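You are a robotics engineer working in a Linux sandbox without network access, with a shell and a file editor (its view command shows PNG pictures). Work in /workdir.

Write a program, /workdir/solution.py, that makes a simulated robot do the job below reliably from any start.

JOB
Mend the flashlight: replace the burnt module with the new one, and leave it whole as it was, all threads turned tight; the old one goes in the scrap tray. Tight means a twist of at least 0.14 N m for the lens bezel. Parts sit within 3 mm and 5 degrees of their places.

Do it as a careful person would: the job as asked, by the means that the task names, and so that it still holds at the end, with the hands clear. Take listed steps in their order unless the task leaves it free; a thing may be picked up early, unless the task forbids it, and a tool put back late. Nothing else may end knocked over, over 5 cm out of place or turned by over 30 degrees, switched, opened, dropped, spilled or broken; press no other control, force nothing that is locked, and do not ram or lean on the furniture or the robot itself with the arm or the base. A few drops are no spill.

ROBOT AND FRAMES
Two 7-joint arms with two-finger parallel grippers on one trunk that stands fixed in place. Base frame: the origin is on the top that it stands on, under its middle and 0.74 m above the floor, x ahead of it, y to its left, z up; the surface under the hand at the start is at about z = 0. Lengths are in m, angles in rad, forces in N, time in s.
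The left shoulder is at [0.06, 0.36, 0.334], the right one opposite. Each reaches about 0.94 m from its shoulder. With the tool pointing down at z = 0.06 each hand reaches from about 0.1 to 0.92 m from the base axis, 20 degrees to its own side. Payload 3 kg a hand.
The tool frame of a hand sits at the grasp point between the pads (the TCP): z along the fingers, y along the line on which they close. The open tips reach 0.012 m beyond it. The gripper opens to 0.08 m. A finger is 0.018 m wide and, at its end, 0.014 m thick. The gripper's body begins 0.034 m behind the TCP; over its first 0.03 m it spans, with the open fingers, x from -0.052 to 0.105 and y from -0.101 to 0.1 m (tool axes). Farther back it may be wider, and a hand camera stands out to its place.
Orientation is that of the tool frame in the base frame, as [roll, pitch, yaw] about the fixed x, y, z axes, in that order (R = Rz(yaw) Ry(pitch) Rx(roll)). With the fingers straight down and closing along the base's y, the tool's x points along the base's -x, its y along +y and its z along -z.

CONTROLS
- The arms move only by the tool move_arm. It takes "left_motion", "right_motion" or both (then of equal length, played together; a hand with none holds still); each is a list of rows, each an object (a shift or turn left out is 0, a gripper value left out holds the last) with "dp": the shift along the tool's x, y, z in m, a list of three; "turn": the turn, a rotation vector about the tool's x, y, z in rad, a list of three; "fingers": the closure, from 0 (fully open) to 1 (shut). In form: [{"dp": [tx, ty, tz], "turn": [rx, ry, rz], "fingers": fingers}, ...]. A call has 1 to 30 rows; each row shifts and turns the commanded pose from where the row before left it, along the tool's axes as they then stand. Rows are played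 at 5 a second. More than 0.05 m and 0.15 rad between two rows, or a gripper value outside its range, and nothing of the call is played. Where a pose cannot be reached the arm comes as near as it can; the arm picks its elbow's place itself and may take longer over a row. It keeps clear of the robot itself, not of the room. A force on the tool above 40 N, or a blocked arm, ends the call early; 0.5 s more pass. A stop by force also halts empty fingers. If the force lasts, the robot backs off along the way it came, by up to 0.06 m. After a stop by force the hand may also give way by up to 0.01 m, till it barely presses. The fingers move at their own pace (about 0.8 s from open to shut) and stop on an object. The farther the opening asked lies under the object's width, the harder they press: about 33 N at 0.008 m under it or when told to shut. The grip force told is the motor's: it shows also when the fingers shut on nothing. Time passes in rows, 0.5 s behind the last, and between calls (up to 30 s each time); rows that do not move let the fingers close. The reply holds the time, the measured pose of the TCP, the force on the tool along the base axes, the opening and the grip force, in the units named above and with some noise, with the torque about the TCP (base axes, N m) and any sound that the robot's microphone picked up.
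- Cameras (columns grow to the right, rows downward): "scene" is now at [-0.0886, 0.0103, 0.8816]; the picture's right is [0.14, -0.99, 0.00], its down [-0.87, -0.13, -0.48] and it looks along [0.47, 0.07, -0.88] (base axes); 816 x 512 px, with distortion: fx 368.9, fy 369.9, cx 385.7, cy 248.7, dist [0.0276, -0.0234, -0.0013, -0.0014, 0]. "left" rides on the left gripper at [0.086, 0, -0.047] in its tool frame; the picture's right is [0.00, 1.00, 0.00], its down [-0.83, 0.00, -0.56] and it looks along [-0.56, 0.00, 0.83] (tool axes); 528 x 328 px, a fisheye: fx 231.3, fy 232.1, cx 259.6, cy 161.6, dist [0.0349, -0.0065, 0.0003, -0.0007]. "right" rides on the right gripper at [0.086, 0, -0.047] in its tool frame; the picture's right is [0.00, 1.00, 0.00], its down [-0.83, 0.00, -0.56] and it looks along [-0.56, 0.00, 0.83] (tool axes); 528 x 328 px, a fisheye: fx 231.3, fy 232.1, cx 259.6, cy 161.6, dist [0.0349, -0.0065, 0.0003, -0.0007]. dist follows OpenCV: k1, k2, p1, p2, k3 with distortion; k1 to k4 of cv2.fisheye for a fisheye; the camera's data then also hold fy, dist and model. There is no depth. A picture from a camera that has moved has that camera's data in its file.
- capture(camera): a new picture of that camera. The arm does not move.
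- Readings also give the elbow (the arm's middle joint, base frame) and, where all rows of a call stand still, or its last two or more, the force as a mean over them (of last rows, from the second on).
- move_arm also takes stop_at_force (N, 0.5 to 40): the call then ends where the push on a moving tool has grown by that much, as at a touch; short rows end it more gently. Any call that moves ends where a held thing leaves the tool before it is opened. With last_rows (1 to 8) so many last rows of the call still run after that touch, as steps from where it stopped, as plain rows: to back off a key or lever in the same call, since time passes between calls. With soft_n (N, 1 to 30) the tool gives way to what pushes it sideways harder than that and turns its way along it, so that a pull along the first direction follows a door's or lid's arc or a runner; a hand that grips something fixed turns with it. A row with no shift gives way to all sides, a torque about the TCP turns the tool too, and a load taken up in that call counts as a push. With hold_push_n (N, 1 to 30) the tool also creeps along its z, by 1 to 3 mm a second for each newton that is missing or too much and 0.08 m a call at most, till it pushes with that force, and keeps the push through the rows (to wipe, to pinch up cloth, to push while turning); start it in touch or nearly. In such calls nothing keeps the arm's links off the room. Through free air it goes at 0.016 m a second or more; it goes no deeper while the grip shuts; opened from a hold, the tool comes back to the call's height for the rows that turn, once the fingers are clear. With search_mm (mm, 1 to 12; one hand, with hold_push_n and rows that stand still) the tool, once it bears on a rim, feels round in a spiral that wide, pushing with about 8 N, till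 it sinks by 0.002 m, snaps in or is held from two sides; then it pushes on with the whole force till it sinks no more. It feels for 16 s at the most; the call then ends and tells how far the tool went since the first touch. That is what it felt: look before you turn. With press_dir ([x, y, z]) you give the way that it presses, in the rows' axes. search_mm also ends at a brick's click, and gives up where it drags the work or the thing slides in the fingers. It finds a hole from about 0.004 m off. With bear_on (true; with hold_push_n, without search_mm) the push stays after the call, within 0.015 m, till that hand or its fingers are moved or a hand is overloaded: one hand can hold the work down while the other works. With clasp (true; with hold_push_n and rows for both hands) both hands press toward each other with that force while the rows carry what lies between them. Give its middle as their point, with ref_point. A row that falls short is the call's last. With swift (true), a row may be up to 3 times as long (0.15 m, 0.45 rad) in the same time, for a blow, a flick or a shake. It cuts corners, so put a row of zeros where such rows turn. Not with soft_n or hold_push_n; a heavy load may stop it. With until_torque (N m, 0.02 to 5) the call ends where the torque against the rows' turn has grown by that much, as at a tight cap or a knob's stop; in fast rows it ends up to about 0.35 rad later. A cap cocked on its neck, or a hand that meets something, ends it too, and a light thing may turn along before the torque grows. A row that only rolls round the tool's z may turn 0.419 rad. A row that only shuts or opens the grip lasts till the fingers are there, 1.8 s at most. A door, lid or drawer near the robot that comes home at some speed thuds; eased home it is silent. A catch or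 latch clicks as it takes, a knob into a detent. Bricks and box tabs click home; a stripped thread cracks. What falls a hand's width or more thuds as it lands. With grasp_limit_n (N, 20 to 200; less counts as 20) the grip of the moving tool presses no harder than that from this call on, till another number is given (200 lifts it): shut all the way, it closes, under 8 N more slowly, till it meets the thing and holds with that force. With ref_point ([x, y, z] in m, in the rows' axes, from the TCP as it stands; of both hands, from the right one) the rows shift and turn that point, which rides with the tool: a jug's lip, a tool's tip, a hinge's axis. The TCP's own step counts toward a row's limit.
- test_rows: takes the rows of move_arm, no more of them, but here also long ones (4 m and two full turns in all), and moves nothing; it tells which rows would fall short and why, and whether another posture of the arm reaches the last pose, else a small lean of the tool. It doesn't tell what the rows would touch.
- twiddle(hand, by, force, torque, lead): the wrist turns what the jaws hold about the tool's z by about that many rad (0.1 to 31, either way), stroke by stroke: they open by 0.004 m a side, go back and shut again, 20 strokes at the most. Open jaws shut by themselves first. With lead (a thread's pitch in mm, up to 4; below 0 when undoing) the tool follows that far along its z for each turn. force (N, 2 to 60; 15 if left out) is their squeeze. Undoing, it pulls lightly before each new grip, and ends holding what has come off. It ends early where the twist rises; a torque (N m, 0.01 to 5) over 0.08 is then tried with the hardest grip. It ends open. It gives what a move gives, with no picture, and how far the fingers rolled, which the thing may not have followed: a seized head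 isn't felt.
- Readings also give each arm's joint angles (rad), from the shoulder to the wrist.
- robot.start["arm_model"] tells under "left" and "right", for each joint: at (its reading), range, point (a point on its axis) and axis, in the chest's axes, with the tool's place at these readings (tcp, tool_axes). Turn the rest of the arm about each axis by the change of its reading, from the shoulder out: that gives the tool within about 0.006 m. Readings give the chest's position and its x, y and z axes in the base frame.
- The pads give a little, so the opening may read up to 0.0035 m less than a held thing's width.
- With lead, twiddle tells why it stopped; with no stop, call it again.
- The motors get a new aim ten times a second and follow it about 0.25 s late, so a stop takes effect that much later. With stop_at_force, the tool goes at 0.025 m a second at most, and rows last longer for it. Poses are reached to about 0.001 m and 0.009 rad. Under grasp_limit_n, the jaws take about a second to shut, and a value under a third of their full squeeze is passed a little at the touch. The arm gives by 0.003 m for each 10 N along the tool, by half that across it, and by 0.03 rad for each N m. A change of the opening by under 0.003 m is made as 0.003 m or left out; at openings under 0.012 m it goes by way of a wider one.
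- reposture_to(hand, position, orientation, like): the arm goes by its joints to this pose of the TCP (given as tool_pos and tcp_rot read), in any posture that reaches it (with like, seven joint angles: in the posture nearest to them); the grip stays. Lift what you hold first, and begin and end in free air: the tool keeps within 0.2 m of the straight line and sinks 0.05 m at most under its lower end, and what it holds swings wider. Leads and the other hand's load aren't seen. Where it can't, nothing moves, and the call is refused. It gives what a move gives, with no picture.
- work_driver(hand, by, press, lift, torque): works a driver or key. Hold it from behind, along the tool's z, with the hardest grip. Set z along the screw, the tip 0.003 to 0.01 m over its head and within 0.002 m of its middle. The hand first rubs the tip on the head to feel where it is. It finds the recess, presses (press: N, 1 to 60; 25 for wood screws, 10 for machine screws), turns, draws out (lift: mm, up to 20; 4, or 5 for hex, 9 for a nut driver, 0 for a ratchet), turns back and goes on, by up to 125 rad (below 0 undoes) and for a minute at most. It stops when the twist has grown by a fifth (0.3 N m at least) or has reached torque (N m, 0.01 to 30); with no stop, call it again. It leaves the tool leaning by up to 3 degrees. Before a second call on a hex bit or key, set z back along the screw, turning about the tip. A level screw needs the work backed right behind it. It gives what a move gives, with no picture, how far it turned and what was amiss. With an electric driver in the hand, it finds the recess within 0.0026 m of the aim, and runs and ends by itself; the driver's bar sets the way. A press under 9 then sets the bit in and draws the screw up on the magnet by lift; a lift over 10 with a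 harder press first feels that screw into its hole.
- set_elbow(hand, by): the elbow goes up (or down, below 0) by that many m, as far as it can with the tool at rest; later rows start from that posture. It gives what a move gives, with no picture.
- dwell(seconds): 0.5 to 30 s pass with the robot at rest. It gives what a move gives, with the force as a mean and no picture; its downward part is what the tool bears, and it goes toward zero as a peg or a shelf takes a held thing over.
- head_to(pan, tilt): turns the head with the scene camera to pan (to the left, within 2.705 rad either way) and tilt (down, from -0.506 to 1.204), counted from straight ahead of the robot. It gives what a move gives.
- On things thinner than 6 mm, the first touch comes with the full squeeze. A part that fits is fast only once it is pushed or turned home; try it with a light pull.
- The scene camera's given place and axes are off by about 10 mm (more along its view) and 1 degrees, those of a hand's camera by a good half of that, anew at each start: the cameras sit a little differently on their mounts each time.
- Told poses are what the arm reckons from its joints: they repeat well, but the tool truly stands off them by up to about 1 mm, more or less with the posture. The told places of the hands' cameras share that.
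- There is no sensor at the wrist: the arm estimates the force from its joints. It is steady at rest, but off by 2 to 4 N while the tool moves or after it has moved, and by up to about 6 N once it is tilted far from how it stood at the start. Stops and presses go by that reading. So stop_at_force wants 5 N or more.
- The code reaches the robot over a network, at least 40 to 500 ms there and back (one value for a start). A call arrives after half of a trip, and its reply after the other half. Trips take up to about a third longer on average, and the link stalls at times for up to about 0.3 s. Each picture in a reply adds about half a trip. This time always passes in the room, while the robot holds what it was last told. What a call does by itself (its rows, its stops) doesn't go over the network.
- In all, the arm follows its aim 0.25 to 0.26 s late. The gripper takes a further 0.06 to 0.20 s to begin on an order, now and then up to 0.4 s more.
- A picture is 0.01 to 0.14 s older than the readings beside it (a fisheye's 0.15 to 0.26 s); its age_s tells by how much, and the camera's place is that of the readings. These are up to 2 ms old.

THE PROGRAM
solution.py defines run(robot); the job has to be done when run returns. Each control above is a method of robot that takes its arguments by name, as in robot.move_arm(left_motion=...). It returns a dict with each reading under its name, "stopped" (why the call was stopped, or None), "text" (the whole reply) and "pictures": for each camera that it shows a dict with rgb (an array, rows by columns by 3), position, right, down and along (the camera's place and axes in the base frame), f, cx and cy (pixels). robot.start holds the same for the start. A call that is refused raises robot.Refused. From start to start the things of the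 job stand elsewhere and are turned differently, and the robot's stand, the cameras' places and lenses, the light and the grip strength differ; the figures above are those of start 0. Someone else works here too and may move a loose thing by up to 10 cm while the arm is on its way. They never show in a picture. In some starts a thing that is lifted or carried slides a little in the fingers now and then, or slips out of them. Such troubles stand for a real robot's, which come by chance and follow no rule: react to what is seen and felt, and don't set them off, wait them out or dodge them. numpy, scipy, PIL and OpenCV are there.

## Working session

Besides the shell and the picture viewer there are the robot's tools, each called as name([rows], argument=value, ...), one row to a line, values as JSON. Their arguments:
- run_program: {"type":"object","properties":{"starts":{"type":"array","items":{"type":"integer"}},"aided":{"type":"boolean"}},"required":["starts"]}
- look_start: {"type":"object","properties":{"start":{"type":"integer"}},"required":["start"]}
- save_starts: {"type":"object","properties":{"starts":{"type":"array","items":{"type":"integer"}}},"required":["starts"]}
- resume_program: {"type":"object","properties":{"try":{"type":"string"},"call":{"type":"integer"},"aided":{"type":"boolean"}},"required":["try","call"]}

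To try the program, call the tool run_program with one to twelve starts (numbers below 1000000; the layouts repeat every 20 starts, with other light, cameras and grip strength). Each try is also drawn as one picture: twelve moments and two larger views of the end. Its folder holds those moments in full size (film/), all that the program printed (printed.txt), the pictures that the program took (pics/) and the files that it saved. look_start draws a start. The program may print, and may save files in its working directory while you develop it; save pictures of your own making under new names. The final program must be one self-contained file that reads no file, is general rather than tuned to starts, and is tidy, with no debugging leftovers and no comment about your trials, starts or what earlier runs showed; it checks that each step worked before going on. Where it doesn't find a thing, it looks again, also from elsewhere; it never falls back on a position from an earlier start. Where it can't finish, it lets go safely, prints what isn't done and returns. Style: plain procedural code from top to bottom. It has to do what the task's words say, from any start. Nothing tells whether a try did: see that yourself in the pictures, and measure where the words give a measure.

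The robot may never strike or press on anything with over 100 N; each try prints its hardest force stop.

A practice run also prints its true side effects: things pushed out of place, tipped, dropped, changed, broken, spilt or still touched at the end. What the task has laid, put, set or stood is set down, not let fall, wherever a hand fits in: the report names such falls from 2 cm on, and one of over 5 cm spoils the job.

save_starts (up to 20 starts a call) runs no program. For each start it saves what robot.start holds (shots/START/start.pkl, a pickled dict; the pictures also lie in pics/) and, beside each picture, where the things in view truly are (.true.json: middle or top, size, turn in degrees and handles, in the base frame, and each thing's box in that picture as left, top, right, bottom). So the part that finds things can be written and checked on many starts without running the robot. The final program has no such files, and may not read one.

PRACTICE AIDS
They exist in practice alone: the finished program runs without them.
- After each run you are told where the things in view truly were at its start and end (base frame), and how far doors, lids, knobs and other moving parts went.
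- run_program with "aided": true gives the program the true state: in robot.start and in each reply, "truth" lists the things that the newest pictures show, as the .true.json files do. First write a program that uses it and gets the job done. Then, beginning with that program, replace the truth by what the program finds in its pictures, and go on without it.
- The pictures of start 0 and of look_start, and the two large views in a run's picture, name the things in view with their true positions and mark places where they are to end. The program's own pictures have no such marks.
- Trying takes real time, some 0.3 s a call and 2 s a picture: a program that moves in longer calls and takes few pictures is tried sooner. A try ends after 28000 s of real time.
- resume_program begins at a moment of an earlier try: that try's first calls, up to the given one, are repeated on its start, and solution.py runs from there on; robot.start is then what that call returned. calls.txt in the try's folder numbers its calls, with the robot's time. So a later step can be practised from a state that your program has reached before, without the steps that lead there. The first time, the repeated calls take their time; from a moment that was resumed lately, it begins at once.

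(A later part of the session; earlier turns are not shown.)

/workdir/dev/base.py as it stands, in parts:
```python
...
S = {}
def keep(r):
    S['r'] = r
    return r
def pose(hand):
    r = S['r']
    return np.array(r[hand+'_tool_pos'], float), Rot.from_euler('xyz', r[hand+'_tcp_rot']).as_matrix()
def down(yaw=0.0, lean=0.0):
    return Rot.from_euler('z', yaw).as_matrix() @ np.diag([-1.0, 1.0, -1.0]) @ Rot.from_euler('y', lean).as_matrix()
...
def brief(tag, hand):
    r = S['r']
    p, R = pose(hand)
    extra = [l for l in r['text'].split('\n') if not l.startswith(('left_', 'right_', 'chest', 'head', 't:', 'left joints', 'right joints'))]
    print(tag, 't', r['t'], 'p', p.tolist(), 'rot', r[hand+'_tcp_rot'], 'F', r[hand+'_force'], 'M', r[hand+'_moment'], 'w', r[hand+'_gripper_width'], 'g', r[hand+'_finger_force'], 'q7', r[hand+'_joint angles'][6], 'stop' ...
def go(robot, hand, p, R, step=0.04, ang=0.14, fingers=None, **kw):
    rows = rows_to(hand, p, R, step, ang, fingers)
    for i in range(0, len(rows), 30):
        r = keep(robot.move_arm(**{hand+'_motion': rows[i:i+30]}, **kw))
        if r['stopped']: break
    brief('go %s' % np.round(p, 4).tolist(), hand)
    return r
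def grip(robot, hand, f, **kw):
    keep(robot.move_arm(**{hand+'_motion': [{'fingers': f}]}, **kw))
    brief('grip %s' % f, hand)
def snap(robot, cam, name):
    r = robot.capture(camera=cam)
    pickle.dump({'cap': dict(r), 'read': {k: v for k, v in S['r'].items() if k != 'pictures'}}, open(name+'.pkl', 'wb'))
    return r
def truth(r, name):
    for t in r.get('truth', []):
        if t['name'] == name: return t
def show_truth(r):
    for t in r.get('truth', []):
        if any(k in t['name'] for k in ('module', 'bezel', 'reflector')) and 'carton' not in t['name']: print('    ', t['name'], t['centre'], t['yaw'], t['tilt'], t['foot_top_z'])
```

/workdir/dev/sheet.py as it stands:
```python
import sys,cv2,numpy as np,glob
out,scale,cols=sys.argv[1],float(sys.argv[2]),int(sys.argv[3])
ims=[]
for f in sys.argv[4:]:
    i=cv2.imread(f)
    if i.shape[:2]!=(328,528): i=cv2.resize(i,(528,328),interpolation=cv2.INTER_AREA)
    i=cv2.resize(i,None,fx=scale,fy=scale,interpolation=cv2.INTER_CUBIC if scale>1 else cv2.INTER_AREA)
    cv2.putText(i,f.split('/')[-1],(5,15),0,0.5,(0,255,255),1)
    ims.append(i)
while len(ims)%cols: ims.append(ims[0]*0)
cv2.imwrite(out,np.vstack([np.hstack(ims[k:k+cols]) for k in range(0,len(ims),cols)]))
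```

View /workdir/my/z.png

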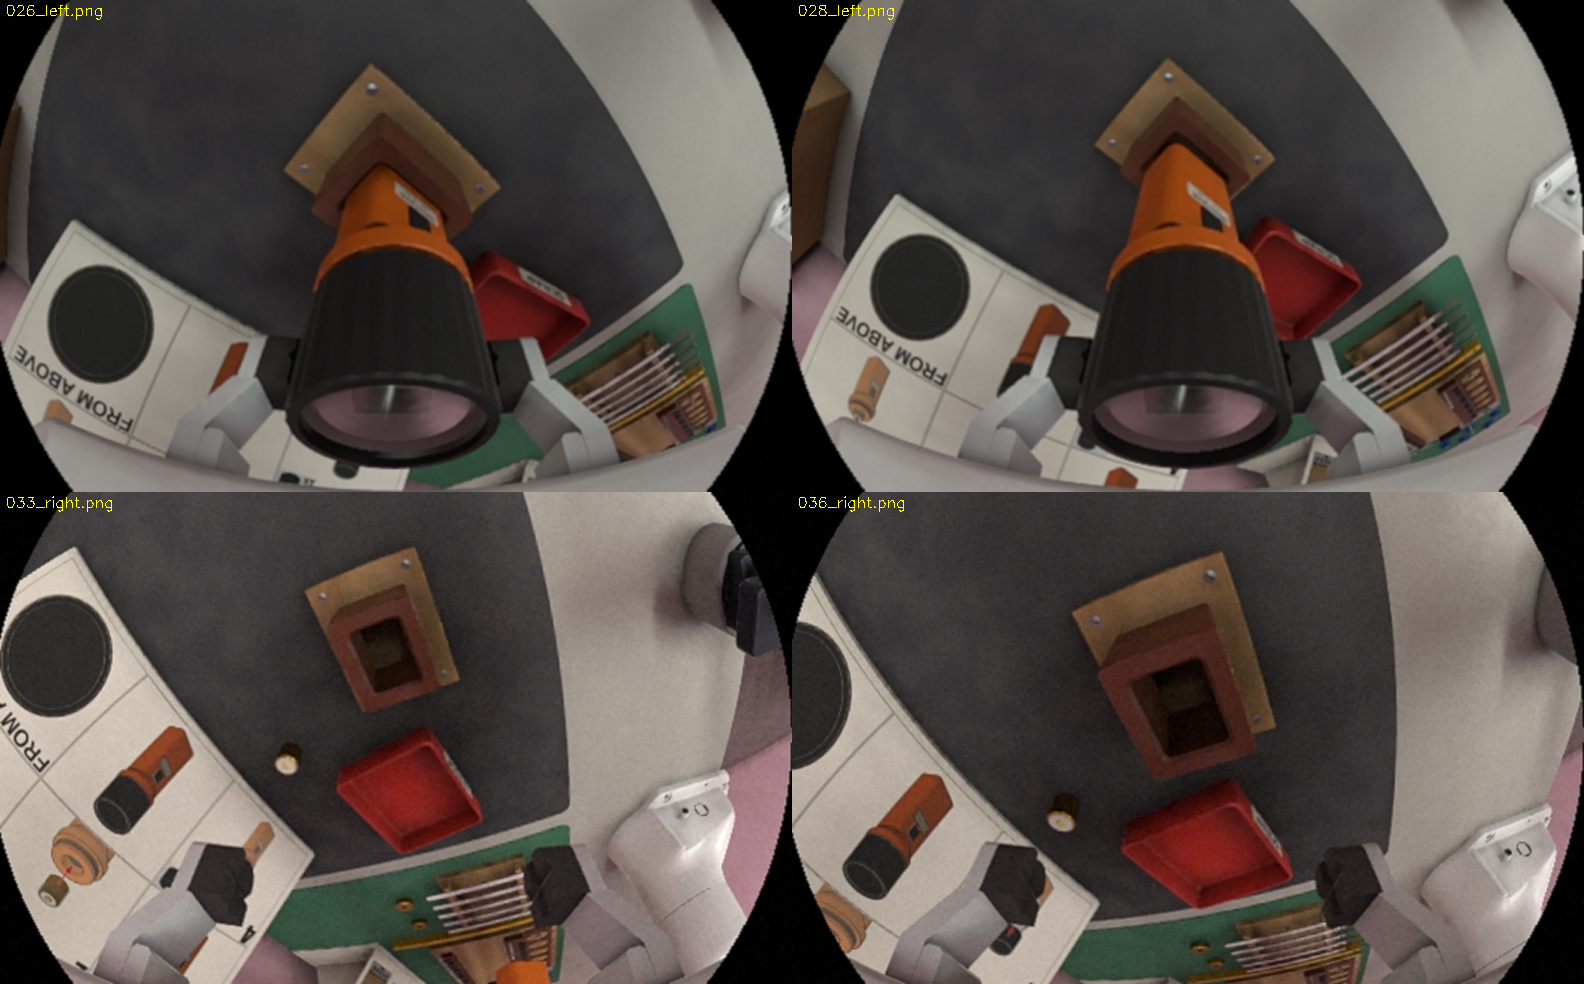

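View /workdir/runs/004_start0/film.png

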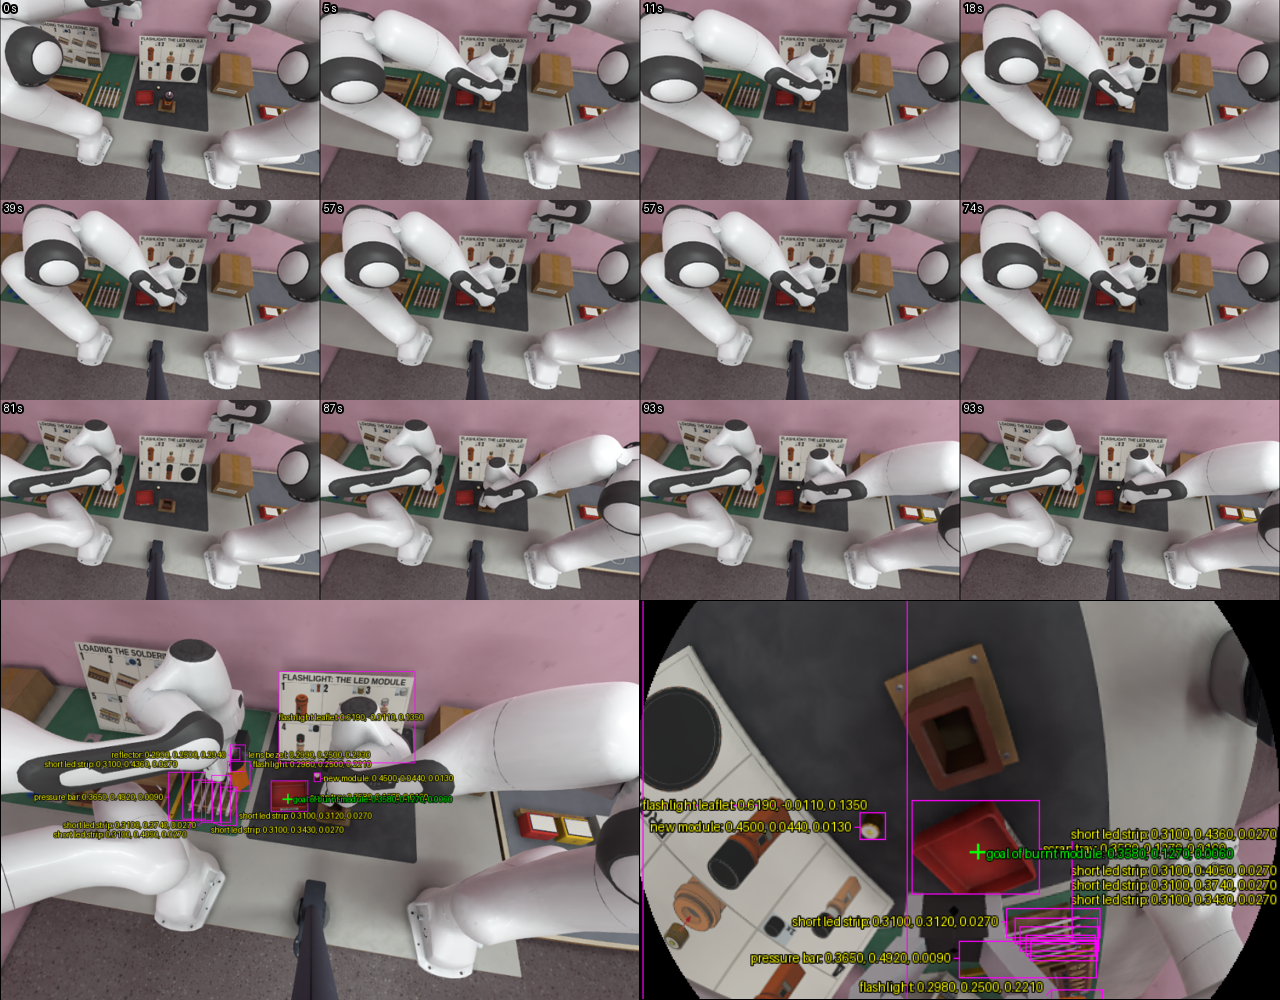

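```bash
cd /workdir/dev; python3 - <<'EOF'
s=open('base.py').read()
s=s.replace("""def show_truth(r):
    for t in r.get('truth', []):
        if any(k in t['name'] for k in ('module', 'bezel', 'reflector')) and 'carton' not in t['name']: print('    ', t['name'], t['centre'], t['yaw'], t['tilt'], t['foot_top_z'])""",
"""def show_truth(r, keys=('module', 'bezel', 'reflector')):
    print('    ', ' | '.join('%s %s %s %s' % (t['name'][:7], t['centre'], t['yaw'], t['tilt']) for t in r.get('truth', []) if any(k in t['name'] for k in keys) and 'carton' not in t['name']))
def roll(robot, h, by, pitch=0.002, per=0.4, **kw):
    n = int(math.ceil(abs(by)/per))
    rows = [{'turn': [0, 0, by/n], 'dp': [0, 0, pitch*by/n/6.2832]}]*n
    r = keep(robot.move_arm(**{h+'_motion': rows}, **kw))
    brief('roll %.2f' % by, h)
    return r""")
s=s.replace(", extra, list(r.get('pictures', {})))",", extra or '')")
open('base.py','w').write(s)
EOF
cat > e3.py <<'EOF'
def run(robot):
    keep(robot.start)
    F = np.array([0.325, -0.03])
    h = 'left'
    for i in range(8):
        r = roll(robot, h, -0.025, per=0.0125); show_truth(r, ['bezel', 'reflec'])
    for k in range(5):
        grip(robot, h, 0.1)
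        q7 = S['r'][h+'_joint angles'][6]
        roll(robot, h, q7 + 2.2, pitch=0)
        grip(robot, h, 1.0)
        r = roll(robot, h, -3.14); show_truth(r, ['bezel', 'reflec'])
        p, R = pose(h)
        go(robot, h, p + [0, 0, 0.005], R, step=0.002)
        r = snap(robot, h, 'c%d' % k); show_truth(r, ['bezel', 'reflec'])
        go(robot, h, p, R, step=0.002)
EOF
cat base.py e3.py > ../solution.py
```

```text
(no output)
```

resume_program(try="003_start0", call=13, aided=true)

```text
start 0: the program ran to its end; ended at 73 s after 43 calls; force stops 0; side effects: lamp bezel is still touched; picture: runs/005_start0/film.png
truly, at the start (base frame, m): new module middle [0.45, 0.044, 0.013], turned 136.0 degrees; reflector middle [0.325, -0.03, 0.144], turned -90.0 degrees; lens bezel middle [0.325, -0.03, 0.142], turned -90.0 degrees; burnt module middle [0.325, -0.03, 0.131], turned -90.0 degrees; scrap tray top [0.358, 0.127, 0.006], turned -78.0 degrees; carton of reflectors middle [0.59, -0.435, 0.075], turned -94.0 degrees; flashlight leaflet middle [0.619, -0.011, 0.135], turned -85.0 degrees; brass thumb nut middle [0.44, 0.34, 0.009], turned -90.0 degrees; brass thumb nut middle [0.44, 0.415, 0.009], turned -90.0 degrees
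truly, at the end (base frame, m): new module middle [0.45, 0.044, 0.013], turned 136.0 degrees; reflector middle [0.326, -0.03, 0.144], turned -90.0 degrees; lens bezel middle [0.325, -0.03, 0.146], turned 100.0 degrees; scrap tray top [0.358, 0.127, 0.006], turned -78.0 degrees; flashlight middle [0.325, -0.03, 0.071], turned -90.0 degrees; scrap tray middle [0.358, 0.127, 0.016], turned -78.0 degrees; flashlight leaflet middle [0.619, -0.011, 0.135], turned -85.0 degrees; carton of reflectors middle [0.59, -0.435, 0.075], turned -94.0 degrees; short led strip middle [0.31, 0.312, 0.027], turned 180.0 degrees; short led strip middle [0.31, 0.343, 0.027], turned 180.0 degrees; brass thumb nut middle [0.44, 0.34, 0.009], turned -90.0 degrees; short led strip middle [0.31, 0.374, 0.027], turned 180.0 degrees
-2.3] M [-0.23, -0.04, 0.1] w 0.0556 g 33.0 q7 0.939 stop None 
     reflect [0.325, -0.03, 0.148] -89.0 0 | lens be [0.325, -0.03, 0.148] 100.0 0
go [0.3253, -0.0301, 0.152] t 53.6 p [0.3253, -0.0297, 0.1521] rot [-3.14, 0.002, 3.04] F [0.2, 0.8, 0.0] M [-0.02, -0.05, 0.2] w 0.0556 g 32.7 q7 0.941 stop None 
grip 0.1 t 54.9 p [0.3253, -0.0301, 0.1529] rot [-3.14, 0.002, 3.04] F [0.3, 0.1, 0.7] M [-0.06, -0.01, 0.14] w 0.0726 g 0.1 q7 0.939 stop None 
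roll 3.14 t 57.1 p [0.3253, -0.0302, 0.1524] rot [3.138, -0.001, -0.098] F [-0.4, 0.7, 0.7] M [-0.07, -0.15, 0.06] w 0.0726 g 0.0 q7 -2.15 stop None 
grip 1.0 t 58.8 p [0.3253, -0.0303, 0.1524] rot [3.138, -0.002, -0.095] F [-0.4, 0.5, 0.8] M [-0.05, -0.15, 0.05] w 0.0554 g 32.9 q7 -2.147 stop None 
roll -3.14 t 61.0 p [0.3252, -0.0302, 0.1532] rot [-3.141, 0.0, 3.047] F [1.4, 0.8, 0.1] M [-0.23, 0.18, -0.19] w 0.0554 g 33.2 q7 0.942 stop None 
     reflect [0.325, -0.03, 0.144] -88.0 0 | lens be [0.325, -0.03, 0.145] -80.0 0
go [0.3252, -0.0302, 0.1582] t 62.2 p [0.3249, -0.0296, 0.1571] rot [-3.141, 0.0, 3.046] F [0.6, 1.4, -3.6] M [-0.26, 0.03, -0.21] w 0.0554 g 32.9 q7 0.934 stop None 
     reflect [0.325, -0.03, 0.148] -89.0 0 | lens be [0.325, -0.03, 0.149] -80.0 0
go [0.3252, -0.0302, 0.1532] t 63.3 p [0.3255, -0.0305, 0.1534] rot [3.14, 0.0, 3.046] F [0.1, 1.0, -2.7] M [-0.12, -0.02, -0.08] w 0.0554 g 33.3 q7 0.942 stop None 
grip 0.1 t 64.5 p [0.3255, -0.0306, 0.1544] rot [3.14, 0.0, 3.046] F [0.1, 1.0, -0.3] M [-0.16, -0.05, -0.16] w 0.0724 g 0.1 q7 0.941 stop None 
roll 3.14 t 66.7 p [0.3256, -0.0311, 0.154] rot [-3.14, -0.002, -0.097] F [-1.0, 1.0, -0.7] M [-0.12, -0.17, -0.09] w 0.0724 g 0.1 q7 -2.155 stop None 
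grip 1.0 t 68.4 p [0.3256, -0.0309, 0.1542] rot [-3.14, -0.002, -0.096] F [-0.8, 1.1, -0.3] M [-0.1, -0.11, -0.11] w 0.0554 g 32.7 q7 -2.155 stop None 
roll -3.14 t 70.6 p [0.3257, -0.0305, 0.155] rot [3.14, -0.005, 3.047] F [-1.6, 2.3, 0.5] M [-0.09, 0.12, 0.03] w 0.0554 g 33.3 q7 0.934 stop None 
     reflect [0.326, -0.03, 0.144] -89.0 0 | lens be [0.325, -0.03, 0.146] 100.0 0
go [0.3257, -0.0305, 0.16] t 71.8 p [0.3253, -0.0308, 0.1598] rot [-3.141, -0.002, 3.042] F [0.2, 1.6, -3.2] M [-0.08, 0.1, -0.09] w 0.0554 g 32.7 q7 0.922 stop None 
     reflect [0.325, -0.03, 0.149] -89.0 0 | lens be [0.325, -0.03, 0.151] 100.0 0
go [0.3257, -0.0305, 0.155] t 73.2 p [0.3257, -0.0306, 0.155] rot [3.141, -0.002, 3.049] F [0.2, 1.4, -2.6] M [-0.22, 0.01, 0.12] w 0.0554 g 32.9 q7 0.939 stop None
```

```bash
cd /workdir; cat $(ls -d runs/* | tail -1)/printed.txt | cut -c1-200 | grep -v '^grip'
```

```text
roll -0.03 t 18.7 p [0.3252, -0.03, 0.1484] rot [-3.14, 0.0, 1.588] F [0.1, 1.7, 1.0] M [-0.07, 0.19, 0.0] w 0.0559 g 33.2 q7 -0.489 stop None 
     reflect [0.325, -0.03, 0.144] -89.0 0 | lens be [0.325, -0.03, 0.142] -89.0 0
roll -0.03 t 19.6 p [0.3253, -0.03, 0.1484] rot [-3.14, 0.0, 1.612] F [0.9, 1.5, 0.7] M [-0.04, 0.2, -0.18] w 0.0559 g 32.8 q7 -0.464 stop None 
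     reflect [0.325, -0.03, 0.144] -88.0 0 | lens be [0.325, -0.03, 0.142] -88.0 0
roll -0.03 t 20.6 p [0.3253, -0.03, 0.1484] rot [-3.14, 0.0, 1.632] F [1.0, 1.2, 0.9] M [-0.02, 0.21, -0.22] w 0.0559 g 33.5 q7 -0.447 stop None 
     reflect [0.325, -0.03, 0.144] -88.0 0 | lens be [0.325, -0.03, 0.142] -87.0 0
roll -0.03 t 21.6 p [0.3253, -0.03, 0.1484] rot [-3.14, 0.0, 1.662] F [0.9, 1.4, 0.9] M [-0.06, 0.22, -0.13] w 0.0559 g 33.4 q7 -0.417 stop None 
     reflect [0.325, -0.03, 0.144] -88.0 0 | lens be [0.325, -0.03, 0.142] -85.0 0
roll -0.03 t 22.6 p [0.3252, -0.0301, 0.1485] rot [-3.14, 0.0, 1.688] F [0.6, 1.4, 1.5] M [0.02, 0.36, -0.09] w 0.0559 g 33.2 q7 -0.389 stop None 
     reflect [0.325, -0.03, 0.144] -88.0 0 | lens be [0.325, -0.03, 0.142] -83.0 0
roll -0.03 t 23.6 p [0.3253, -0.0301, 0.1485] rot [-3.14, 0.0, 1.709] F [0.8, 1.3, 1.0] M [0.01, 0.1, -0.09] w 0.0559 g 32.6 q7 -0.372 stop None 
     reflect [0.325, -0.03, 0.144] -88.0 0 | lens be [0.325, -0.03, 0.142] -82.0 0
roll -0.03 t 24.6 p [0.3252, -0.0301, 0.1485] rot [-3.139, 0.0, 1.74] F [0.5, 1.5, 1.8] M [-0.03, 0.24, -0.06] w 0.0559 g 32.9 q7 -0.339 stop None 
     reflect [0.325, -0.03, 0.144] -88.0 0 | lens be [0.325, -0.03, 0.142] -80.0 0
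roll -0.03 t 25.6 p [0.3253, -0.0301, 0.1485] rot [-3.14, 0.0, 1.759] F [0.5, 1.2, 0.8] M [0.09, -0.04, -0.1] w 0.0559 g 33.2 q7 -0.321 stop None 
     reflect [0.325, -0.03, 0.144] -88.0 0 | lens be [0.325, -0.03, 0.142] -79.0 0
roll 1.89 t 28.2 p [0.3249, -0.0298, 0.1484] rot [-3.14, -0.003, -0.126] F [0.5, 0.7, 0.8] M [-0.02, 0.11, -0.05] w 0.0718 g 0.1 q7 -2.138 stop None 
roll -3.14 t 31.9 p [0.3251, -0.0305, 0.1494] rot [-3.14, 0.0, 3.026] F [1.1, -0.1, 1.3] M [-0.25, -0.03, 0.05] w 0.0556 g 32.7 q7 0.93 stop None 
     reflect [0.325, -0.03, 0.144] -89.0 0 | lens be [0.324, -0.03, 0.143] 101.0 0
go [0.3251, -0.0305, 0.1544] t 33.1 p [0.3249, -0.0304, 0.153] rot [-3.141, 0.0, 3.023] F [0.7, -0.1, -3.4] M [-0.17, 0.03, -0.08] w 0.0556 g 33.4 q7 0.922 stop None 
     reflect [0.324, -0.03, 0.148] -90.0 0 | lens be [0.324, -0.03, 0.147] 101.0 0
go [0.3251, -0.0305, 0.1494] t 34.2 p [0.3249, -0.03, 0.1505] rot [-3.138, 0.0, 3.023] F [0.3, -1.2, -1.2] M [-0.27, 0.04, -0.12] w 0.0556 g 33.0 q7 0.923 stop None 
roll 3.12 t 37.4 p [0.3249, -0.0296, 0.1503] rot [3.14, 0.002, -0.107] F [0.9, 1.4, -0.3] M [-0.16, 0.08, 0.1] w 0.0716 g 0.1 q7 -2.152 stop None 
roll -3.14 t 41.3 p [0.3254, -0.0302, 0.151] rot [-3.14, 0.003, 3.044] F [0.8, 1.0, -0.5] M [-0.16, 0.16, -0.04] w 0.0554 g 33.1 q7 0.944 stop None 
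     reflect [0.325, -0.03, 0.144] -89.0 0 | lens be [0.325, -0.03, 0.143] -80.0 0
go [0.3254, -0.0302, 0.156] t 42.5 p [0.3251, -0.0299, 0.1563] rot [-3.14, 0.003, 3.044] F [1.3, 1.0, -3.0] M [-0.2, 0.02, -0.16] w 0.0554 g 33.2 q7 0.935 stop None 
     reflect [0.325, -0.03, 0.149] -89.0 0 | lens be [0.325, -0.03, 0.148] -80.0 0
go [0.3254, -0.0302, 0.151] t 43.8 p [0.3254, -0.0303, 0.151] rot [-3.14, 0.003, 3.044] F [0.6, 1.0, -0.2] M [-0.11, -0.03, 0.03] w 0.0554 g 33.3 q7 0.944 stop None 
roll 3.14 t 47.2 p [0.3262, -0.0308, 0.1515] rot [3.138, -0.001, -0.11] F [-1.1, 1.1, -0.3] M [-0.19, -0.1, 0.02] w 0.0724 g 0.0 q7 -2.143 stop None 
roll -3.14 t 51.1 p [0.3253, -0.0301, 0.152] rot [3.138, 0.0, 3.044] F [0.0, 0.8, 1.0] M [-0.25, -0.09, 0.08] w 0.0556 g 32.7 q7 0.949 stop None 
     reflect [0.325, -0.03, 0.144] -88.0 0 | lens be [0.325, -0.03, 0.144] 101.0 0
go [0.3253, -0.0301, 0.157] t 52.3 p [0.3252, -0.0305, 0.1565] rot [3.136, 0.0, 3.04] F [0.7, 1.6, -2.3] M [-0.23, -0.04, 0.1] w 0.0556 g 33.0 q7 0.939 stop None 
     reflect [0.325, -0.03, 0.148] -89.0 0 | lens be [0.325, -0.03, 0.148] 100.0 0
go [0.3253, -0.0301, 0.152] t 53.6 p [0.3253, -0.0297, 0.1521] rot [-3.14, 0.002, 3.04] F [0.2, 0.8, 0.0] M [-0.02, -0.05, 0.2] w 0.0556 g 32.7 q7 0.941 stop None 
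roll 3.14 t 57.1 p [0.3253, -0.0302, 0.1524] rot [3.138, -0.001, -0.098] F [-0.4, 0.7, 0.7] M [-0.07, -0.15, 0.06] w 0.0726 g 0.0 q7 -2.15 stop None 
roll -3.14 t 61.0 p [0.3252, -0.0302, 0.1532] rot [-3.141, 0.0, 3.047] F [1.4, 0.8, 0.1] M [-0.23, 0.18, -0.19] w 0.0554 g 33.2 q7 0.942 stop None 
     reflect [0.325, -0.03, 0.144] -88.0 0 | lens be [0.325, -0.03, 0.145] -80.0 0
go [0.3252, -0.0302, 0.1582] t 62.2 p [0.3249, -0.0296, 0.1571] rot [-3.141, 0.0, 3.046] F [0.6, 1.4, -3.6] M [-0.26, 0.03, -0.21] w 0.0554 g 32.9 q7 0.934 stop None 
     reflect [0.325, -0.03, 0.148] -89.0 0 | lens be [0.325, -0.03, 0.149] -80.0 0
go [0.3252, -0.0302, 0.1532] t 63.3 p [0.3255, -0.0305, 0.1534] rot [3.14, 0.0, 3.046] F [0.1, 1.0, -2.7] M [-0.12, -0.02, -0.08] w 0.0554 g 33.3 q7 0.942 stop None 
roll 3.14 t 66.7 p [0.3256, -0.0311, 0.154] rot [-3.14, -0.002, -0.097] F [-1.0, 1.0, -0.7] M [-0.12, -0.17, -0.09] w 0.0724 g 0.1 q7 -2.155 stop None 
roll -3.14 t 70.6 p [0.3257, -0.0305, 0.155] rot [3.14, -0.005, 3.047] F [-1.6, 2.3, 0.5] M [-0.09, 0.12, 0.03] w 0.0554 g 33.3 q7 0.934 stop None 
     reflect [0.326, -0.03, 0.144] -89.0 0 | lens be [0.325, -0.03, 0.146] 100.0 0
go [0.3257, -0.0305, 0.16] t 71.8 p [0.3253, -0.0308, 0.1598] rot [-3.141, -0.002, 3.042] F [0.2, 1.6, -3.2] M [-0.08, 0.1, -0.09] w 0.0554 g 32.7 q7 0.922 stop None 
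     reflect [0.325, -0.03, 0.149] -89.0 0 | lens be [0.325, -0.03, 0.151] 100.0 0
go [0.3257, -0.0305, 0.155] t 73.2 p [0.3257, -0.0306, 0.155] rot [3.141, -0.002, 3.049] F [0.2, 1.4, -2.6] M [-0.22, 0.01, 0.12] w 0.0554 g 32.9 q7 0.939 stop None 
```

```bash
cd /workdir/dev; python3 - <<'EOF'
s=open('base.py').read()
s=s.replace("S = {}\n","S = {}\n_log = open('log.txt', 'w')\ndef print(*a):\n    _log.write(' '.join(str(x) for x in a) + '\\n'); _log.flush()\n")
open('base.py','w').write(s)
EOF
cat > e4.py <<'EOF'
def run(robot):
    keep(robot.start)
    F = np.array([0.325, -0.03])
    h = 'left'
    for k in range(10):
        grip(robot, h, 0.1)
        q7 = S['r'][h+'_joint angles'][6]
        roll(robot, h, q7 + 0.8, pitch=0)
        grip(robot, h, 1.0)
        r = roll(robot, h, -1.57, pitch=0.0015); show_truth(r, ['bezel', 'reflec'])
        p, R = pose(h)
        go(robot, h, p + [0, 0, 0.005], R, step=0.002)
        r = snap(robot, h, 'c%d' % k); show_truth(r, ['bezel', 'reflec'])
        if truth(r, 'reflector')['centre'][2] < 0.1455: break
        go(robot, h, p, R, step=0.002)
    go(robot, h, p + [0, 0, 0.02], R, step=0.005)
    r = snap(robot, h, 'd0'); show_truth(r, ['bezel', 'reflec'])
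    go(robot, h, p + [0, 0, 0.06], R, step=0.005)
    r = snap(robot, h, 'd1'); show_truth(r, ['bezel', 'reflec'])
    go(robot, h, [0.3, 0.25, 0.3], down(-1.57))
    h = 'right'
    go(robot, h, [0.33, -0.2, 0.36], down(0))
    go(robot, h, [F[0], F[1], 0.22], down(1.2))
    r = snap(robot, h, 'b2'); show_truth(r)
    go(robot, h, [F[0], F[1], 0.148], down(1.2), step=0.015)
    r = snap(robot, h, 'b3'); show_truth(r)
    grip(robot, h, 1.0, grasp_limit_n=20)
    p, R = pose(h)
    go(robot, h, p + [0, 0, 0.05], R, step=0.005, stop_at_force=10)
    r = snap(robot, h, 'b4'); show_truth(r)
EOF
cat base.py e4.py > ../solution.py; tail -1 ../runs/005_start0/calls.txt
```

```text
56 73.2 s move_arm
```

resume_program(try="005_start0", call=56, aided=true)

```text
start 0: the program ran to its end; ended at 106 s after 26 calls; force stops 0; side effects: lamp bezel is still touched; picture: runs/006_start0/film.png
truly, at the start (base frame, m): new module middle [0.45, 0.044, 0.013], turned 136.0 degrees; reflector middle [0.325, -0.03, 0.144], turned -90.0 degrees; lens bezel middle [0.325, -0.03, 0.142], turned -90.0 degrees; burnt module middle [0.325, -0.03, 0.131], turned -90.0 degrees; scrap tray top [0.358, 0.127, 0.006], turned -78.0 degrees; carton of reflectors middle [0.59, -0.435, 0.075], turned -94.0 degrees; flashlight leaflet middle [0.619, -0.011, 0.135], turned -85.0 degrees; brass thumb nut middle [0.44, 0.34, 0.009], turned -90.0 degrees; brass thumb nut middle [0.44, 0.415, 0.009], turned -90.0 degrees
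truly, at the end (base frame, m): new module middle [0.45, 0.044, 0.013], turned 136.0 degrees; reflector middle [0.324, -0.03, 0.144], turned -90.0 degrees; lens bezel middle [0.301, 0.25, 0.289], turned -155.0 degrees; burnt module middle [0.324, -0.03, 0.131], turned -90.0 degrees; scrap tray top [0.358, 0.127, 0.006], turned -78.0 degrees; flashlight middle [0.325, -0.03, 0.071], turned -90.0 degrees; scrap tray middle [0.358, 0.127, 0.016], turned -78.0 degrees; short led strip middle [0.31, 0.312, 0.027], turned 180.0 degrees; short led strip middle [0.31, 0.343, 0.027], turned 180.0 degrees; short led strip middle [0.31, 0.374, 0.027], turned 180.0 degrees; flashlight leaflet middle [0.619, -0.011, 0.135], turned -85.0 degrees; short led strip middle [0.31, 0.405, 0.027], turned 180.0 degrees; short led strip middle [0.31, 0.436, 0.027], turned 180.0 degrees; brass thumb nut middle [0.44, 0.34, 0.009], turned -90.0 degrees; brass thumb nut middle [0.44, 0.415, 0.009], turned -90.0 degrees; pressure bar middle [0.365, 0.492, 0.009], turned 0.0 degrees
```

```bash
cd /workdir; D=$(ls -d runs/* | tail -1); cat $D/log.txt | cut -c1-170 | grep -v '^grip 0\|^roll 1' | tail -32;  python3 dev/sheet.py my/z.png 1.5 2 $(ls $D/pics/*.png | tail -n 6)
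```

```text
grip 1.0 t 77.5 p [0.3263, -0.0303, 0.1554] rot [-3.14, -0.002, 1.313] F [0.2, 1.7, 0.5] M [-0.29, -0.08, 0.03] w 0.0559 g 32.8 q7 -0.78 stop None 
roll -1.57 t 78.8 p [0.3259, -0.0302, 0.1557] rot [3.14, -0.004, 2.885] F [-0.2, 1.5, 0.9] M [-0.28, 0.03, 0.08] w 0.0559 g 32.9 q7 0.771 stop None 
     reflect [0.325, -0.03, 0.144] -89.0 0 | lens be [0.325, -0.03, 0.146] -170.0 0
go [0.3259, -0.0302, 0.1607] t 80.0 p [0.3262, -0.0305, 0.16] rot [3.14, -0.007, 2.882] F [-1.1, 1.9, -3.9] M [-0.27, 0.0, -0.03] w 0.0559 g 32.7 q7 0.757 stop None 
     reflect [0.326, -0.03, 0.148] -90.0 0 | lens be [0.326, -0.03, 0.15] -170.0 0
go [0.3259, -0.0302, 0.1557] t 81.4 p [0.326, -0.0304, 0.156] rot [3.142, -0.004, 2.882] F [-0.7, 0.8, -2.6] M [-0.15, -0.07, 0.14] w 0.0559 g 32.9 q7 0.766 stop None 
grip 1.0 t 85.5 p [0.3261, -0.0303, 0.1568] rot [3.14, 0.0, 1.313] F [0.9, 1.8, 0.0] M [-0.2, -0.03, 0.02] w 0.0556 g 33.0 q7 -0.785 stop None 
roll -1.57 t 87.0 p [0.3259, -0.0304, 0.1572] rot [-3.141, -0.002, 2.882] F [0.6, 1.2, -0.8] M [-0.1, 0.09, 0.0] w 0.0556 g 33.1 q7 0.764 stop None 
     reflect [0.325, -0.03, 0.144] -90.0 0 | lens be [0.326, -0.03, 0.146] -80.0 0
go [0.3259, -0.0304, 0.1622] t 88.2 p [0.3259, -0.0301, 0.162] rot [-3.141, -0.002, 2.884] F [0.2, 0.6, -1.4] M [0.0, -0.1, -0.11] w 0.0556 g 33.0 q7 0.757 stop None 
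     reflect [0.325, -0.03, 0.144] -90.0 0 | lens be [0.326, -0.03, 0.151] -80.0 0
go [0.3259, -0.0304, 0.1772] t 89.7 p [0.3263, -0.0303, 0.1776] rot [-3.141, -0.002, 2.884] F [-0.3, 0.6, -1.1] M [0.02, -0.07, -0.32] w 0.0556 g 33.5 q7 0.733 stop None 
     reflect [0.325, -0.03, 0.144] -90.0 0 | lens be [0.326, -0.03, 0.167] -80.0 0
go [0.3259, -0.0304, 0.2172] t 92.0 p [0.3248, -0.0305, 0.2167] rot [-3.141, -0.003, 2.884] F [0.2, 1.1, -0.5] M [-0.12, -0.01, -0.16] w 0.0559 g 33.2 q7 0.684 stop None 
     reflect [0.325, -0.03, 0.144] -90.0 0 | lens be [0.325, -0.03, 0.206] -80.0 0
go [0.3, 0.25, 0.3] t 94.8 p [0.3009, 0.2509, 0.2997] rot [3.136, 0.002, 1.567] F [0.2, 0.7, -0.9] M [-0.09, -0.14, -0.02] w 0.0559 g 32.6 q7 -1.087 stop None 
go [0.33, -0.2, 0.36] t 97.1 p [0.3304, -0.2, 0.3601] rot [3.141, 0.003, -3.141] F [0.6, -0.2, -0.8] M [0.13, 0.12, 0.01] w 0.0799 g 0.1 q7 0.372 stop None 
go [0.325, -0.03, 0.22] t 99.6 p [0.3246, -0.0298, 0.2194] rot [3.14, 0.0, -1.941] F [0.4, 0.3, 0.5] M [0.09, 0.01, 0.15] w 0.0799 g 0.0 q7 -0.382 stop None 
     new mod [0.45, 0.044, 0.013] 136.0 0 | reflect [0.325, -0.03, 0.144] -90.0 0 | lens be [0.301, 0.25, 0.289] -155.0 0 | burnt m [0.325, -0.03, 0.131] -90.0 0
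go [0.325, -0.03, 0.148] t 101.3 p [0.325, -0.0302, 0.148] rot [3.14, -0.002, -1.941] F [-1.3, -0.3, 0.2] M [0.25, -0.13, 0.01] w 0.0799 g 0.0 q7 -0.318 stop None 
     new mod [0.45, 0.044, 0.013] 136.0 0 | reflect [0.325, -0.03, 0.144] -90.0 0 | lens be [0.301, 0.25, 0.289] -155.0 0 | burnt m [0.325, -0.03, 0.131] -90.0 0
grip 1.0 t 103.6 p [0.3249, -0.0302, 0.1481] rot [3.14, 0.0, -1.941] F [-1.0, -0.1, 0.4] M [0.23, -0.08, -0.01] w 0.0437 g 19.0 q7 -0.318 stop None 
go [0.3249, -0.0302, 0.1981] t 105.5 p [0.3244, -0.0302, 0.1839] rot [3.14, 0.0, -1.941] F [-0.9, 0.1, -0.3] M [0.03, -0.15, -0.05] w 0.0321 g 0.0 q7 -0.361 stop stopped 
     new mod [0.45, 0.044, 0.013] 136.0 0 | reflect [0.324, -0.03, 0.144] -90.0 0 | lens be [0.301, 0.25, 0.289] -155.0 0 | burnt m [0.324, -0.03, 0.131] -90.0 0
```

View /workdir/my/z.png

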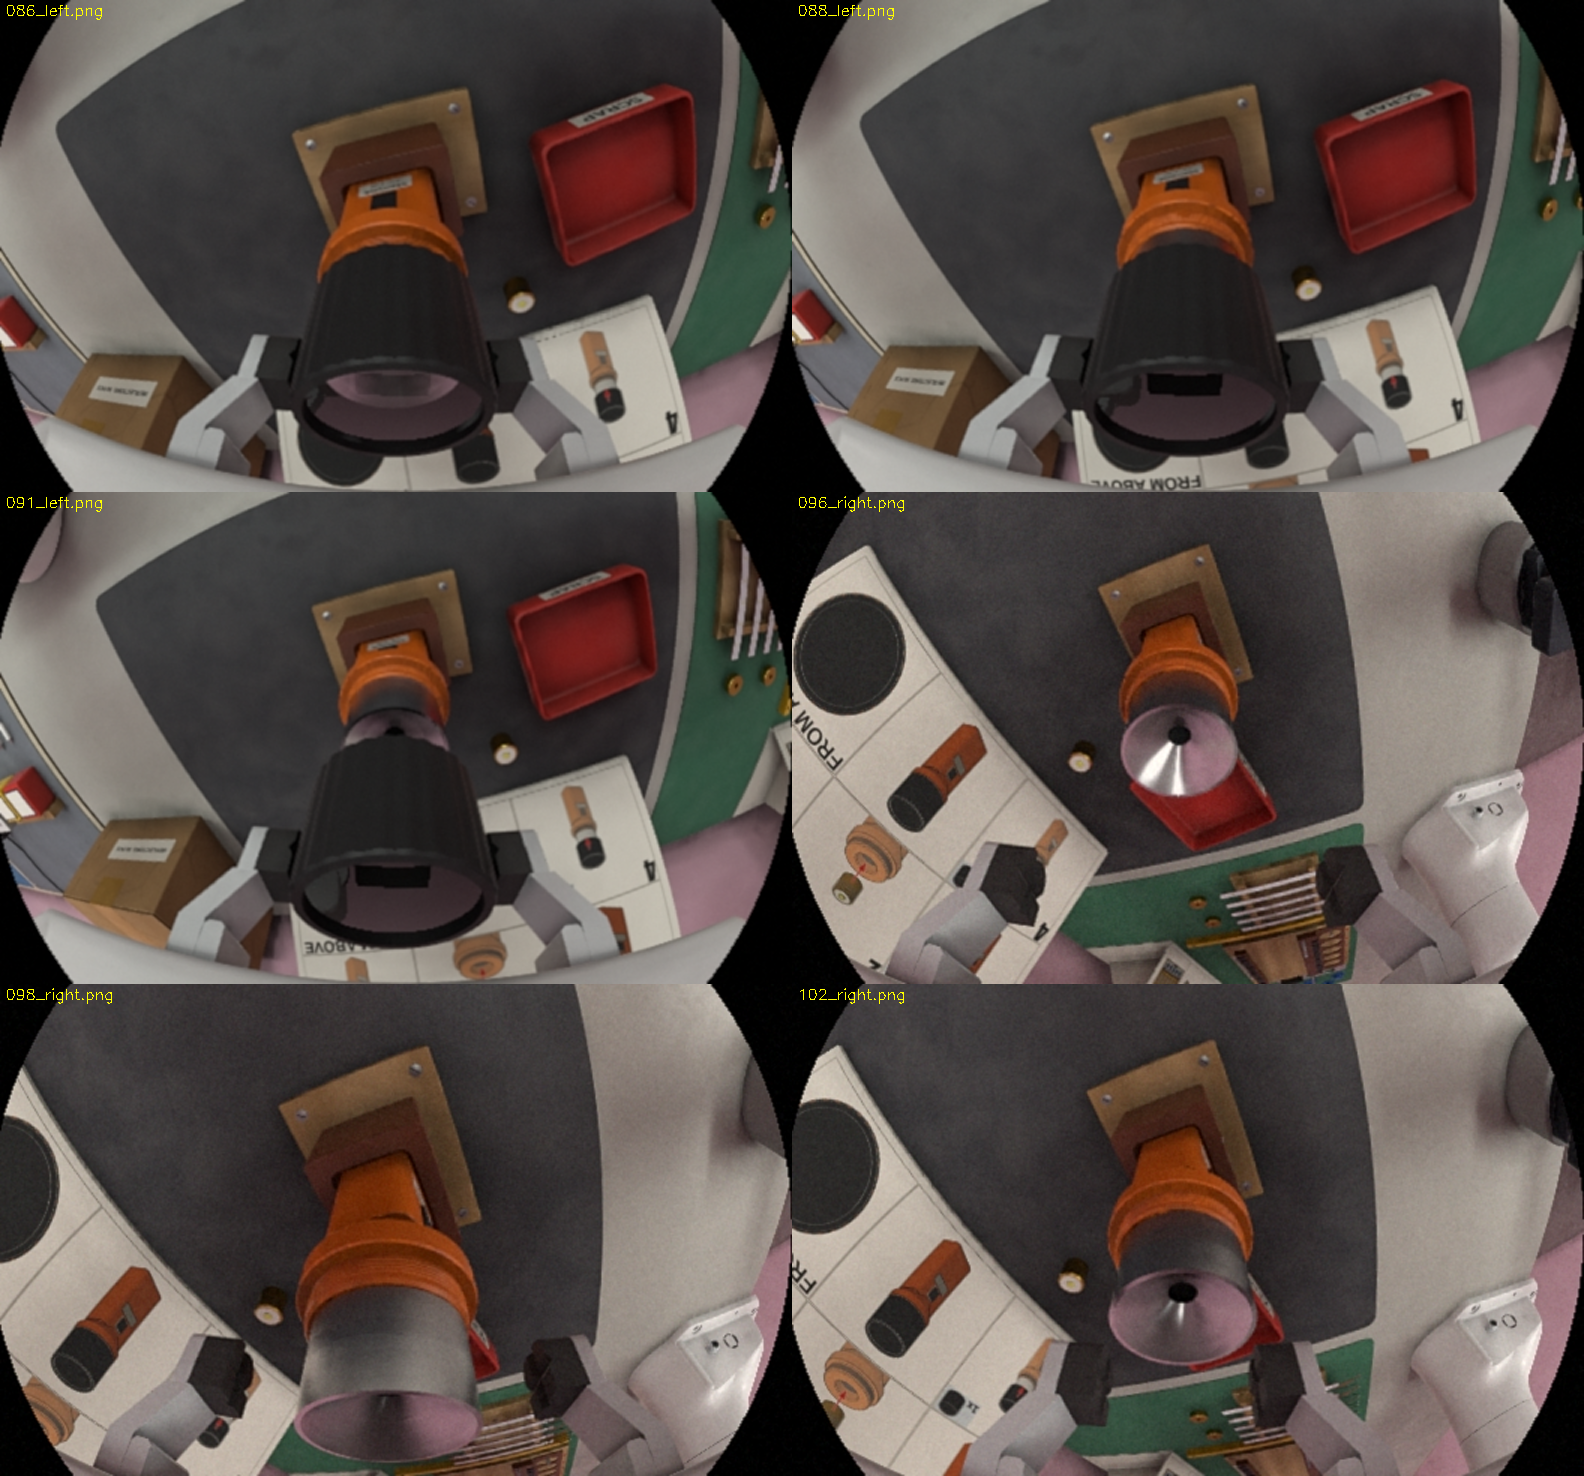

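```bash
cd /workdir/dev; tail -6 ../runs/006_start0/calls.txt; cat > e5.py <<'EOF'
def run(robot):
    keep(robot.start)
    F = np.array([0.325, -0.03])
    h = 'right'
    grip(robot, h, 1.0, grasp_limit_n=20)
    p, R = pose(h)
    for k in range(1, 11):
        r = go(robot, h, p + [0, 0, 0.004*k], R, step=0.005, stop_at_force=10)
        show_truth(r, ['reflec', 'burnt', 'flashlight'])
        if r['stopped']: print(r['text']); break
    r = snap(robot, h, 'b4'); show_truth(r)
EOF
cat base.py e5.py > ../solution.py
```

```text
77 99.7 s capture
78 101.3 s move_arm
79 101.4 s capture
80 103.6 s move_arm
81 105.5 s move_arm
82 105.6 s capture
```

resume_program(try="006_start0", call=79, aided=true)

```text
start 0: the program ran to its end; ended at 112 s after 12 calls; force stops 0; side effects: lamp reflector is still touched; lamp bezel is still touched; picture: runs/007_start0/film.png
truly, at the start (base frame, m): new module middle [0.45, 0.044, 0.013], turned 136.0 degrees; reflector middle [0.325, -0.03, 0.144], turned -90.0 degrees; lens bezel middle [0.325, -0.03, 0.142], turned -90.0 degrees; burnt module middle [0.325, -0.03, 0.131], turned -90.0 degrees; scrap tray top [0.358, 0.127, 0.006], turned -78.0 degrees; carton of reflectors middle [0.59, -0.435, 0.075], turned -94.0 degrees; flashlight leaflet middle [0.619, -0.011, 0.135], turned -85.0 degrees; brass thumb nut middle [0.44, 0.34, 0.009], turned -90.0 degrees; brass thumb nut middle [0.44, 0.415, 0.009], turned -90.0 degrees
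truly, at the end (base frame, m): new module middle [0.45, 0.044, 0.013], turned 136.0 degrees; reflector middle [0.325, -0.03, 0.183], turned -90.0 degrees; lens bezel middle [0.301, 0.25, 0.289], turned -155.0 degrees; burnt module middle [0.325, -0.03, 0.131], turned -90.0 degrees; scrap tray top [0.358, 0.127, 0.006], turned -78.0 degrees; flashlight middle [0.325, -0.03, 0.071], turned -90.0 degrees; scrap tray middle [0.358, 0.127, 0.016], turned -78.0 degrees; short led strip middle [0.31, 0.312, 0.027], turned 180.0 degrees; short led strip middle [0.31, 0.343, 0.027], turned 180.0 degrees; short led strip middle [0.31, 0.374, 0.027], turned 180.0 degrees; flashlight leaflet middle [0.619, -0.011, 0.135], turned -85.0 degrees; short led strip middle [0.31, 0.405, 0.027], turned 180.0 degrees; short led strip middle [0.31, 0.436, 0.027], turned 180.0 degrees; brass thumb nut middle [0.44, 0.34, 0.009], turned -90.0 degrees; brass thumb nut middle [0.44, 0.415, 0.009], turned -90.0 degrees; pressure bar middle [0.365, 0.492, 0.009], turned 0.0 degrees
```

```bash
cd /workdir; D=$(ls -d runs/* | tail -1); cat $D/log.txt | cut -c1-170 | grep -v '^left' | tail -42
```

```text
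grip 1.0 t 103.5 p [0.3251, -0.0301, 0.1484] rot [3.14, 0.0, -1.941] F [-0.2, 0.4, 0.2] M [0.03, -0.12, 0.0] w 0.0437 g 19.0 q7 -0.318 stop None 
go [0.3251, -0.0301, 0.1524] t 104.3 p [0.3248, -0.0303, 0.1517] rot [3.14, -0.002, -1.941] F [-0.4, 1.0, 0.2] M [0.1, -0.03, 0.0] w 0.0437 g 19.2 q7 -0.323 stop None 
     reflect [0.325, -0.03, 0.147] -90.0 0 | flashli [0.325, -0.03, 0.071] -90.0 0 | flashli [0.619, -0.011, 0.135] -85.0 0
go [0.3251, -0.0301, 0.1564] t 105.1 p [0.3252, -0.0305, 0.1568] rot [3.14, 0.0, -1.941] F [-0.5, 0.6, -0.5] M [0.15, 0.02, 0.05] w 0.044 g 19.7 q7 -0.33 stop None 
     reflect [0.325, -0.03, 0.152] -90.0 0 | flashli [0.325, -0.03, 0.071] -90.0 0 | flashli [0.619, -0.011, 0.135] -85.0 0
go [0.3251, -0.0301, 0.1604] t 105.9 p [0.3251, -0.0293, 0.1603] rot [3.14, 0.0, -1.941] F [-1.2, -0.3, -0.4] M [0.11, 0.0, -0.15] w 0.044 g 19.6 q7 -0.332 stop None 
     reflect [0.325, -0.029, 0.156] -90.0 0 | flashli [0.325, -0.03, 0.071] -90.0 0 | flashli [0.619, -0.011, 0.135] -85.0 0
go [0.3251, -0.0301, 0.1644] t 106.7 p [0.3251, -0.0306, 0.1643] rot [3.14, 0.0, -1.941] F [-0.7, 0.4, -0.6] M [0.0, -0.09, -0.09] w 0.044 g 18.8 q7 -0.34 stop None 
     reflect [0.325, -0.03, 0.16] -90.0 0 | flashli [0.325, -0.03, 0.071] -90.0 0 | flashli [0.619, -0.011, 0.135] -85.0 0
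go [0.3251, -0.0301, 0.1684] t 107.5 p [0.3251, -0.0295, 0.1683] rot [3.14, -0.002, -1.941] F [-0.9, -0.1, -0.4] M [0.15, -0.09, 0.0] w 0.044 g 19.5 q7 -0.342 stop None 
     reflect [0.325, -0.03, 0.164] -90.0 0 | flashli [0.325, -0.03, 0.071] -90.0 0 | flashli [0.619, -0.011, 0.135] -85.0 0
go [0.3251, -0.0301, 0.1724] t 108.3 p [0.3253, -0.0303, 0.1727] rot [3.14, 0.0, -1.941] F [-0.2, 0.0, 0.1] M [0.16, 0.07, -0.06] w 0.044 g 19.5 q7 -0.349 stop None 
     reflect [0.325, -0.03, 0.168] -90.0 0 | flashli [0.325, -0.03, 0.071] -90.0 0 | flashli [0.619, -0.011, 0.135] -85.0 0
go [0.3251, -0.0301, 0.1764] t 109.1 p [0.3253, -0.0303, 0.1767] rot [3.14, 0.0, -1.941] F [0.9, -0.2, -0.2] M [0.15, 0.1, 0.03] w 0.044 g 19.4 q7 -0.353 stop None 
     reflect [0.325, -0.03, 0.172] -90.0 0 | flashli [0.325, -0.03, 0.071] -90.0 0 | flashli [0.619, -0.011, 0.135] -85.0 0
go [0.3251, -0.0301, 0.1804] t 109.9 p [0.3241, -0.0303, 0.1797] rot [3.14, -0.002, -1.941] F [0.9, 0.8, 0.3] M [-0.02, 0.15, 0.14] w 0.044 g 19.9 q7 -0.356 stop None 
     reflect [0.324, -0.03, 0.175] -90.0 0 | flashli [0.325, -0.03, 0.071] -90.0 0 | flashli [0.619, -0.011, 0.135] -85.0 0
go [0.3251, -0.0301, 0.1844] t 110.7 p [0.3259, -0.0303, 0.185] rot [3.14, 0.0, -1.941] F [0.0, -1.0, -1.0] M [0.23, -0.04, -0.01] w 0.044 g 19.3 q7 -0.361 stop None 
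     reflect [0.326, -0.03, 0.181] -90.0 0 | flashli [0.325, -0.03, 0.071] -90.0 0 | flashli [0.619, -0.011, 0.135] -85.0 0
go [0.3251, -0.0301, 0.1884] t 111.5 p [0.3248, -0.0304, 0.1879] rot [3.14, 0.0, -1.941] F [-0.4, 0.5, -0.2] M [0.0, 0.0, 0.06] w 0.044 g 20.2 q7 -0.363 stop None 
     reflect [0.324, -0.03, 0.183] -90.0 0 | flashli [0.325, -0.03, 0.071] -90.0 0 | flashli [0.619, -0.011, 0.135] -85.0 0
     new mod [0.45, 0.044, 0.013] 136.0 0 | reflect [0.324, -0.03, 0.183] -90.0 0 | lens be [0.301, 0.25, 0.289] -155.0 0 | burnt m [0.325, -0.03, 0.131] -90.0 0
```

```bash
cd /workdir/dev; tail -1 ../runs/007_start0/calls.txt; cat > e6.py <<'EOF'
def run(robot):
    keep(robot.start)
    F = np.array([0.325, -0.03])
    h = 'right'
    R = down(1.2)
    r = go(robot, h, [0.28, -0.18, 0.19], R); show_truth(r)
    r = go(robot, h, [0.28, -0.18, 0.035], R); show_truth(r)
    r = snap(robot, h, 'f0')
    r = go(robot, h, [0.28, -0.18, 0.015], R, step=0.002, stop_at_force=6); show_truth(r)
    grip(robot, h, 0.1)
    r = go(robot, h, [0.28, -0.18, 0.10], R); show_truth(r)
    r = snap(robot, h, 'f1')
    r = go(robot, h, [0.28, -0.18, 0.20], R)
    r = go(robot, h, [F[0], F[1], 0.20], R, fingers=0.4)
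    r = snap(robot, h, 'f2')
    r = go(robot, h, [F[0], F[1], 0.144], R, step=0.01)
    r = snap(robot, h, 'f3')
    grip(robot, h, 1.0, grasp_limit_n=200)
    p, R = pose(h)
    for k in range(1, 8):
        r = go(robot, h, p + [0, 0, 0.003*k], R, step=0.005, stop_at_force=10)
        show_truth(r, ['burnt', 'flashlight'])
        if r['stopped']: print(r['text']); break
    r = snap(robot, h, 'f4'); show_truth(r)
EOF
cat base.py e6.py > ../solution.py
```

```text
91 111.6 s capture
```

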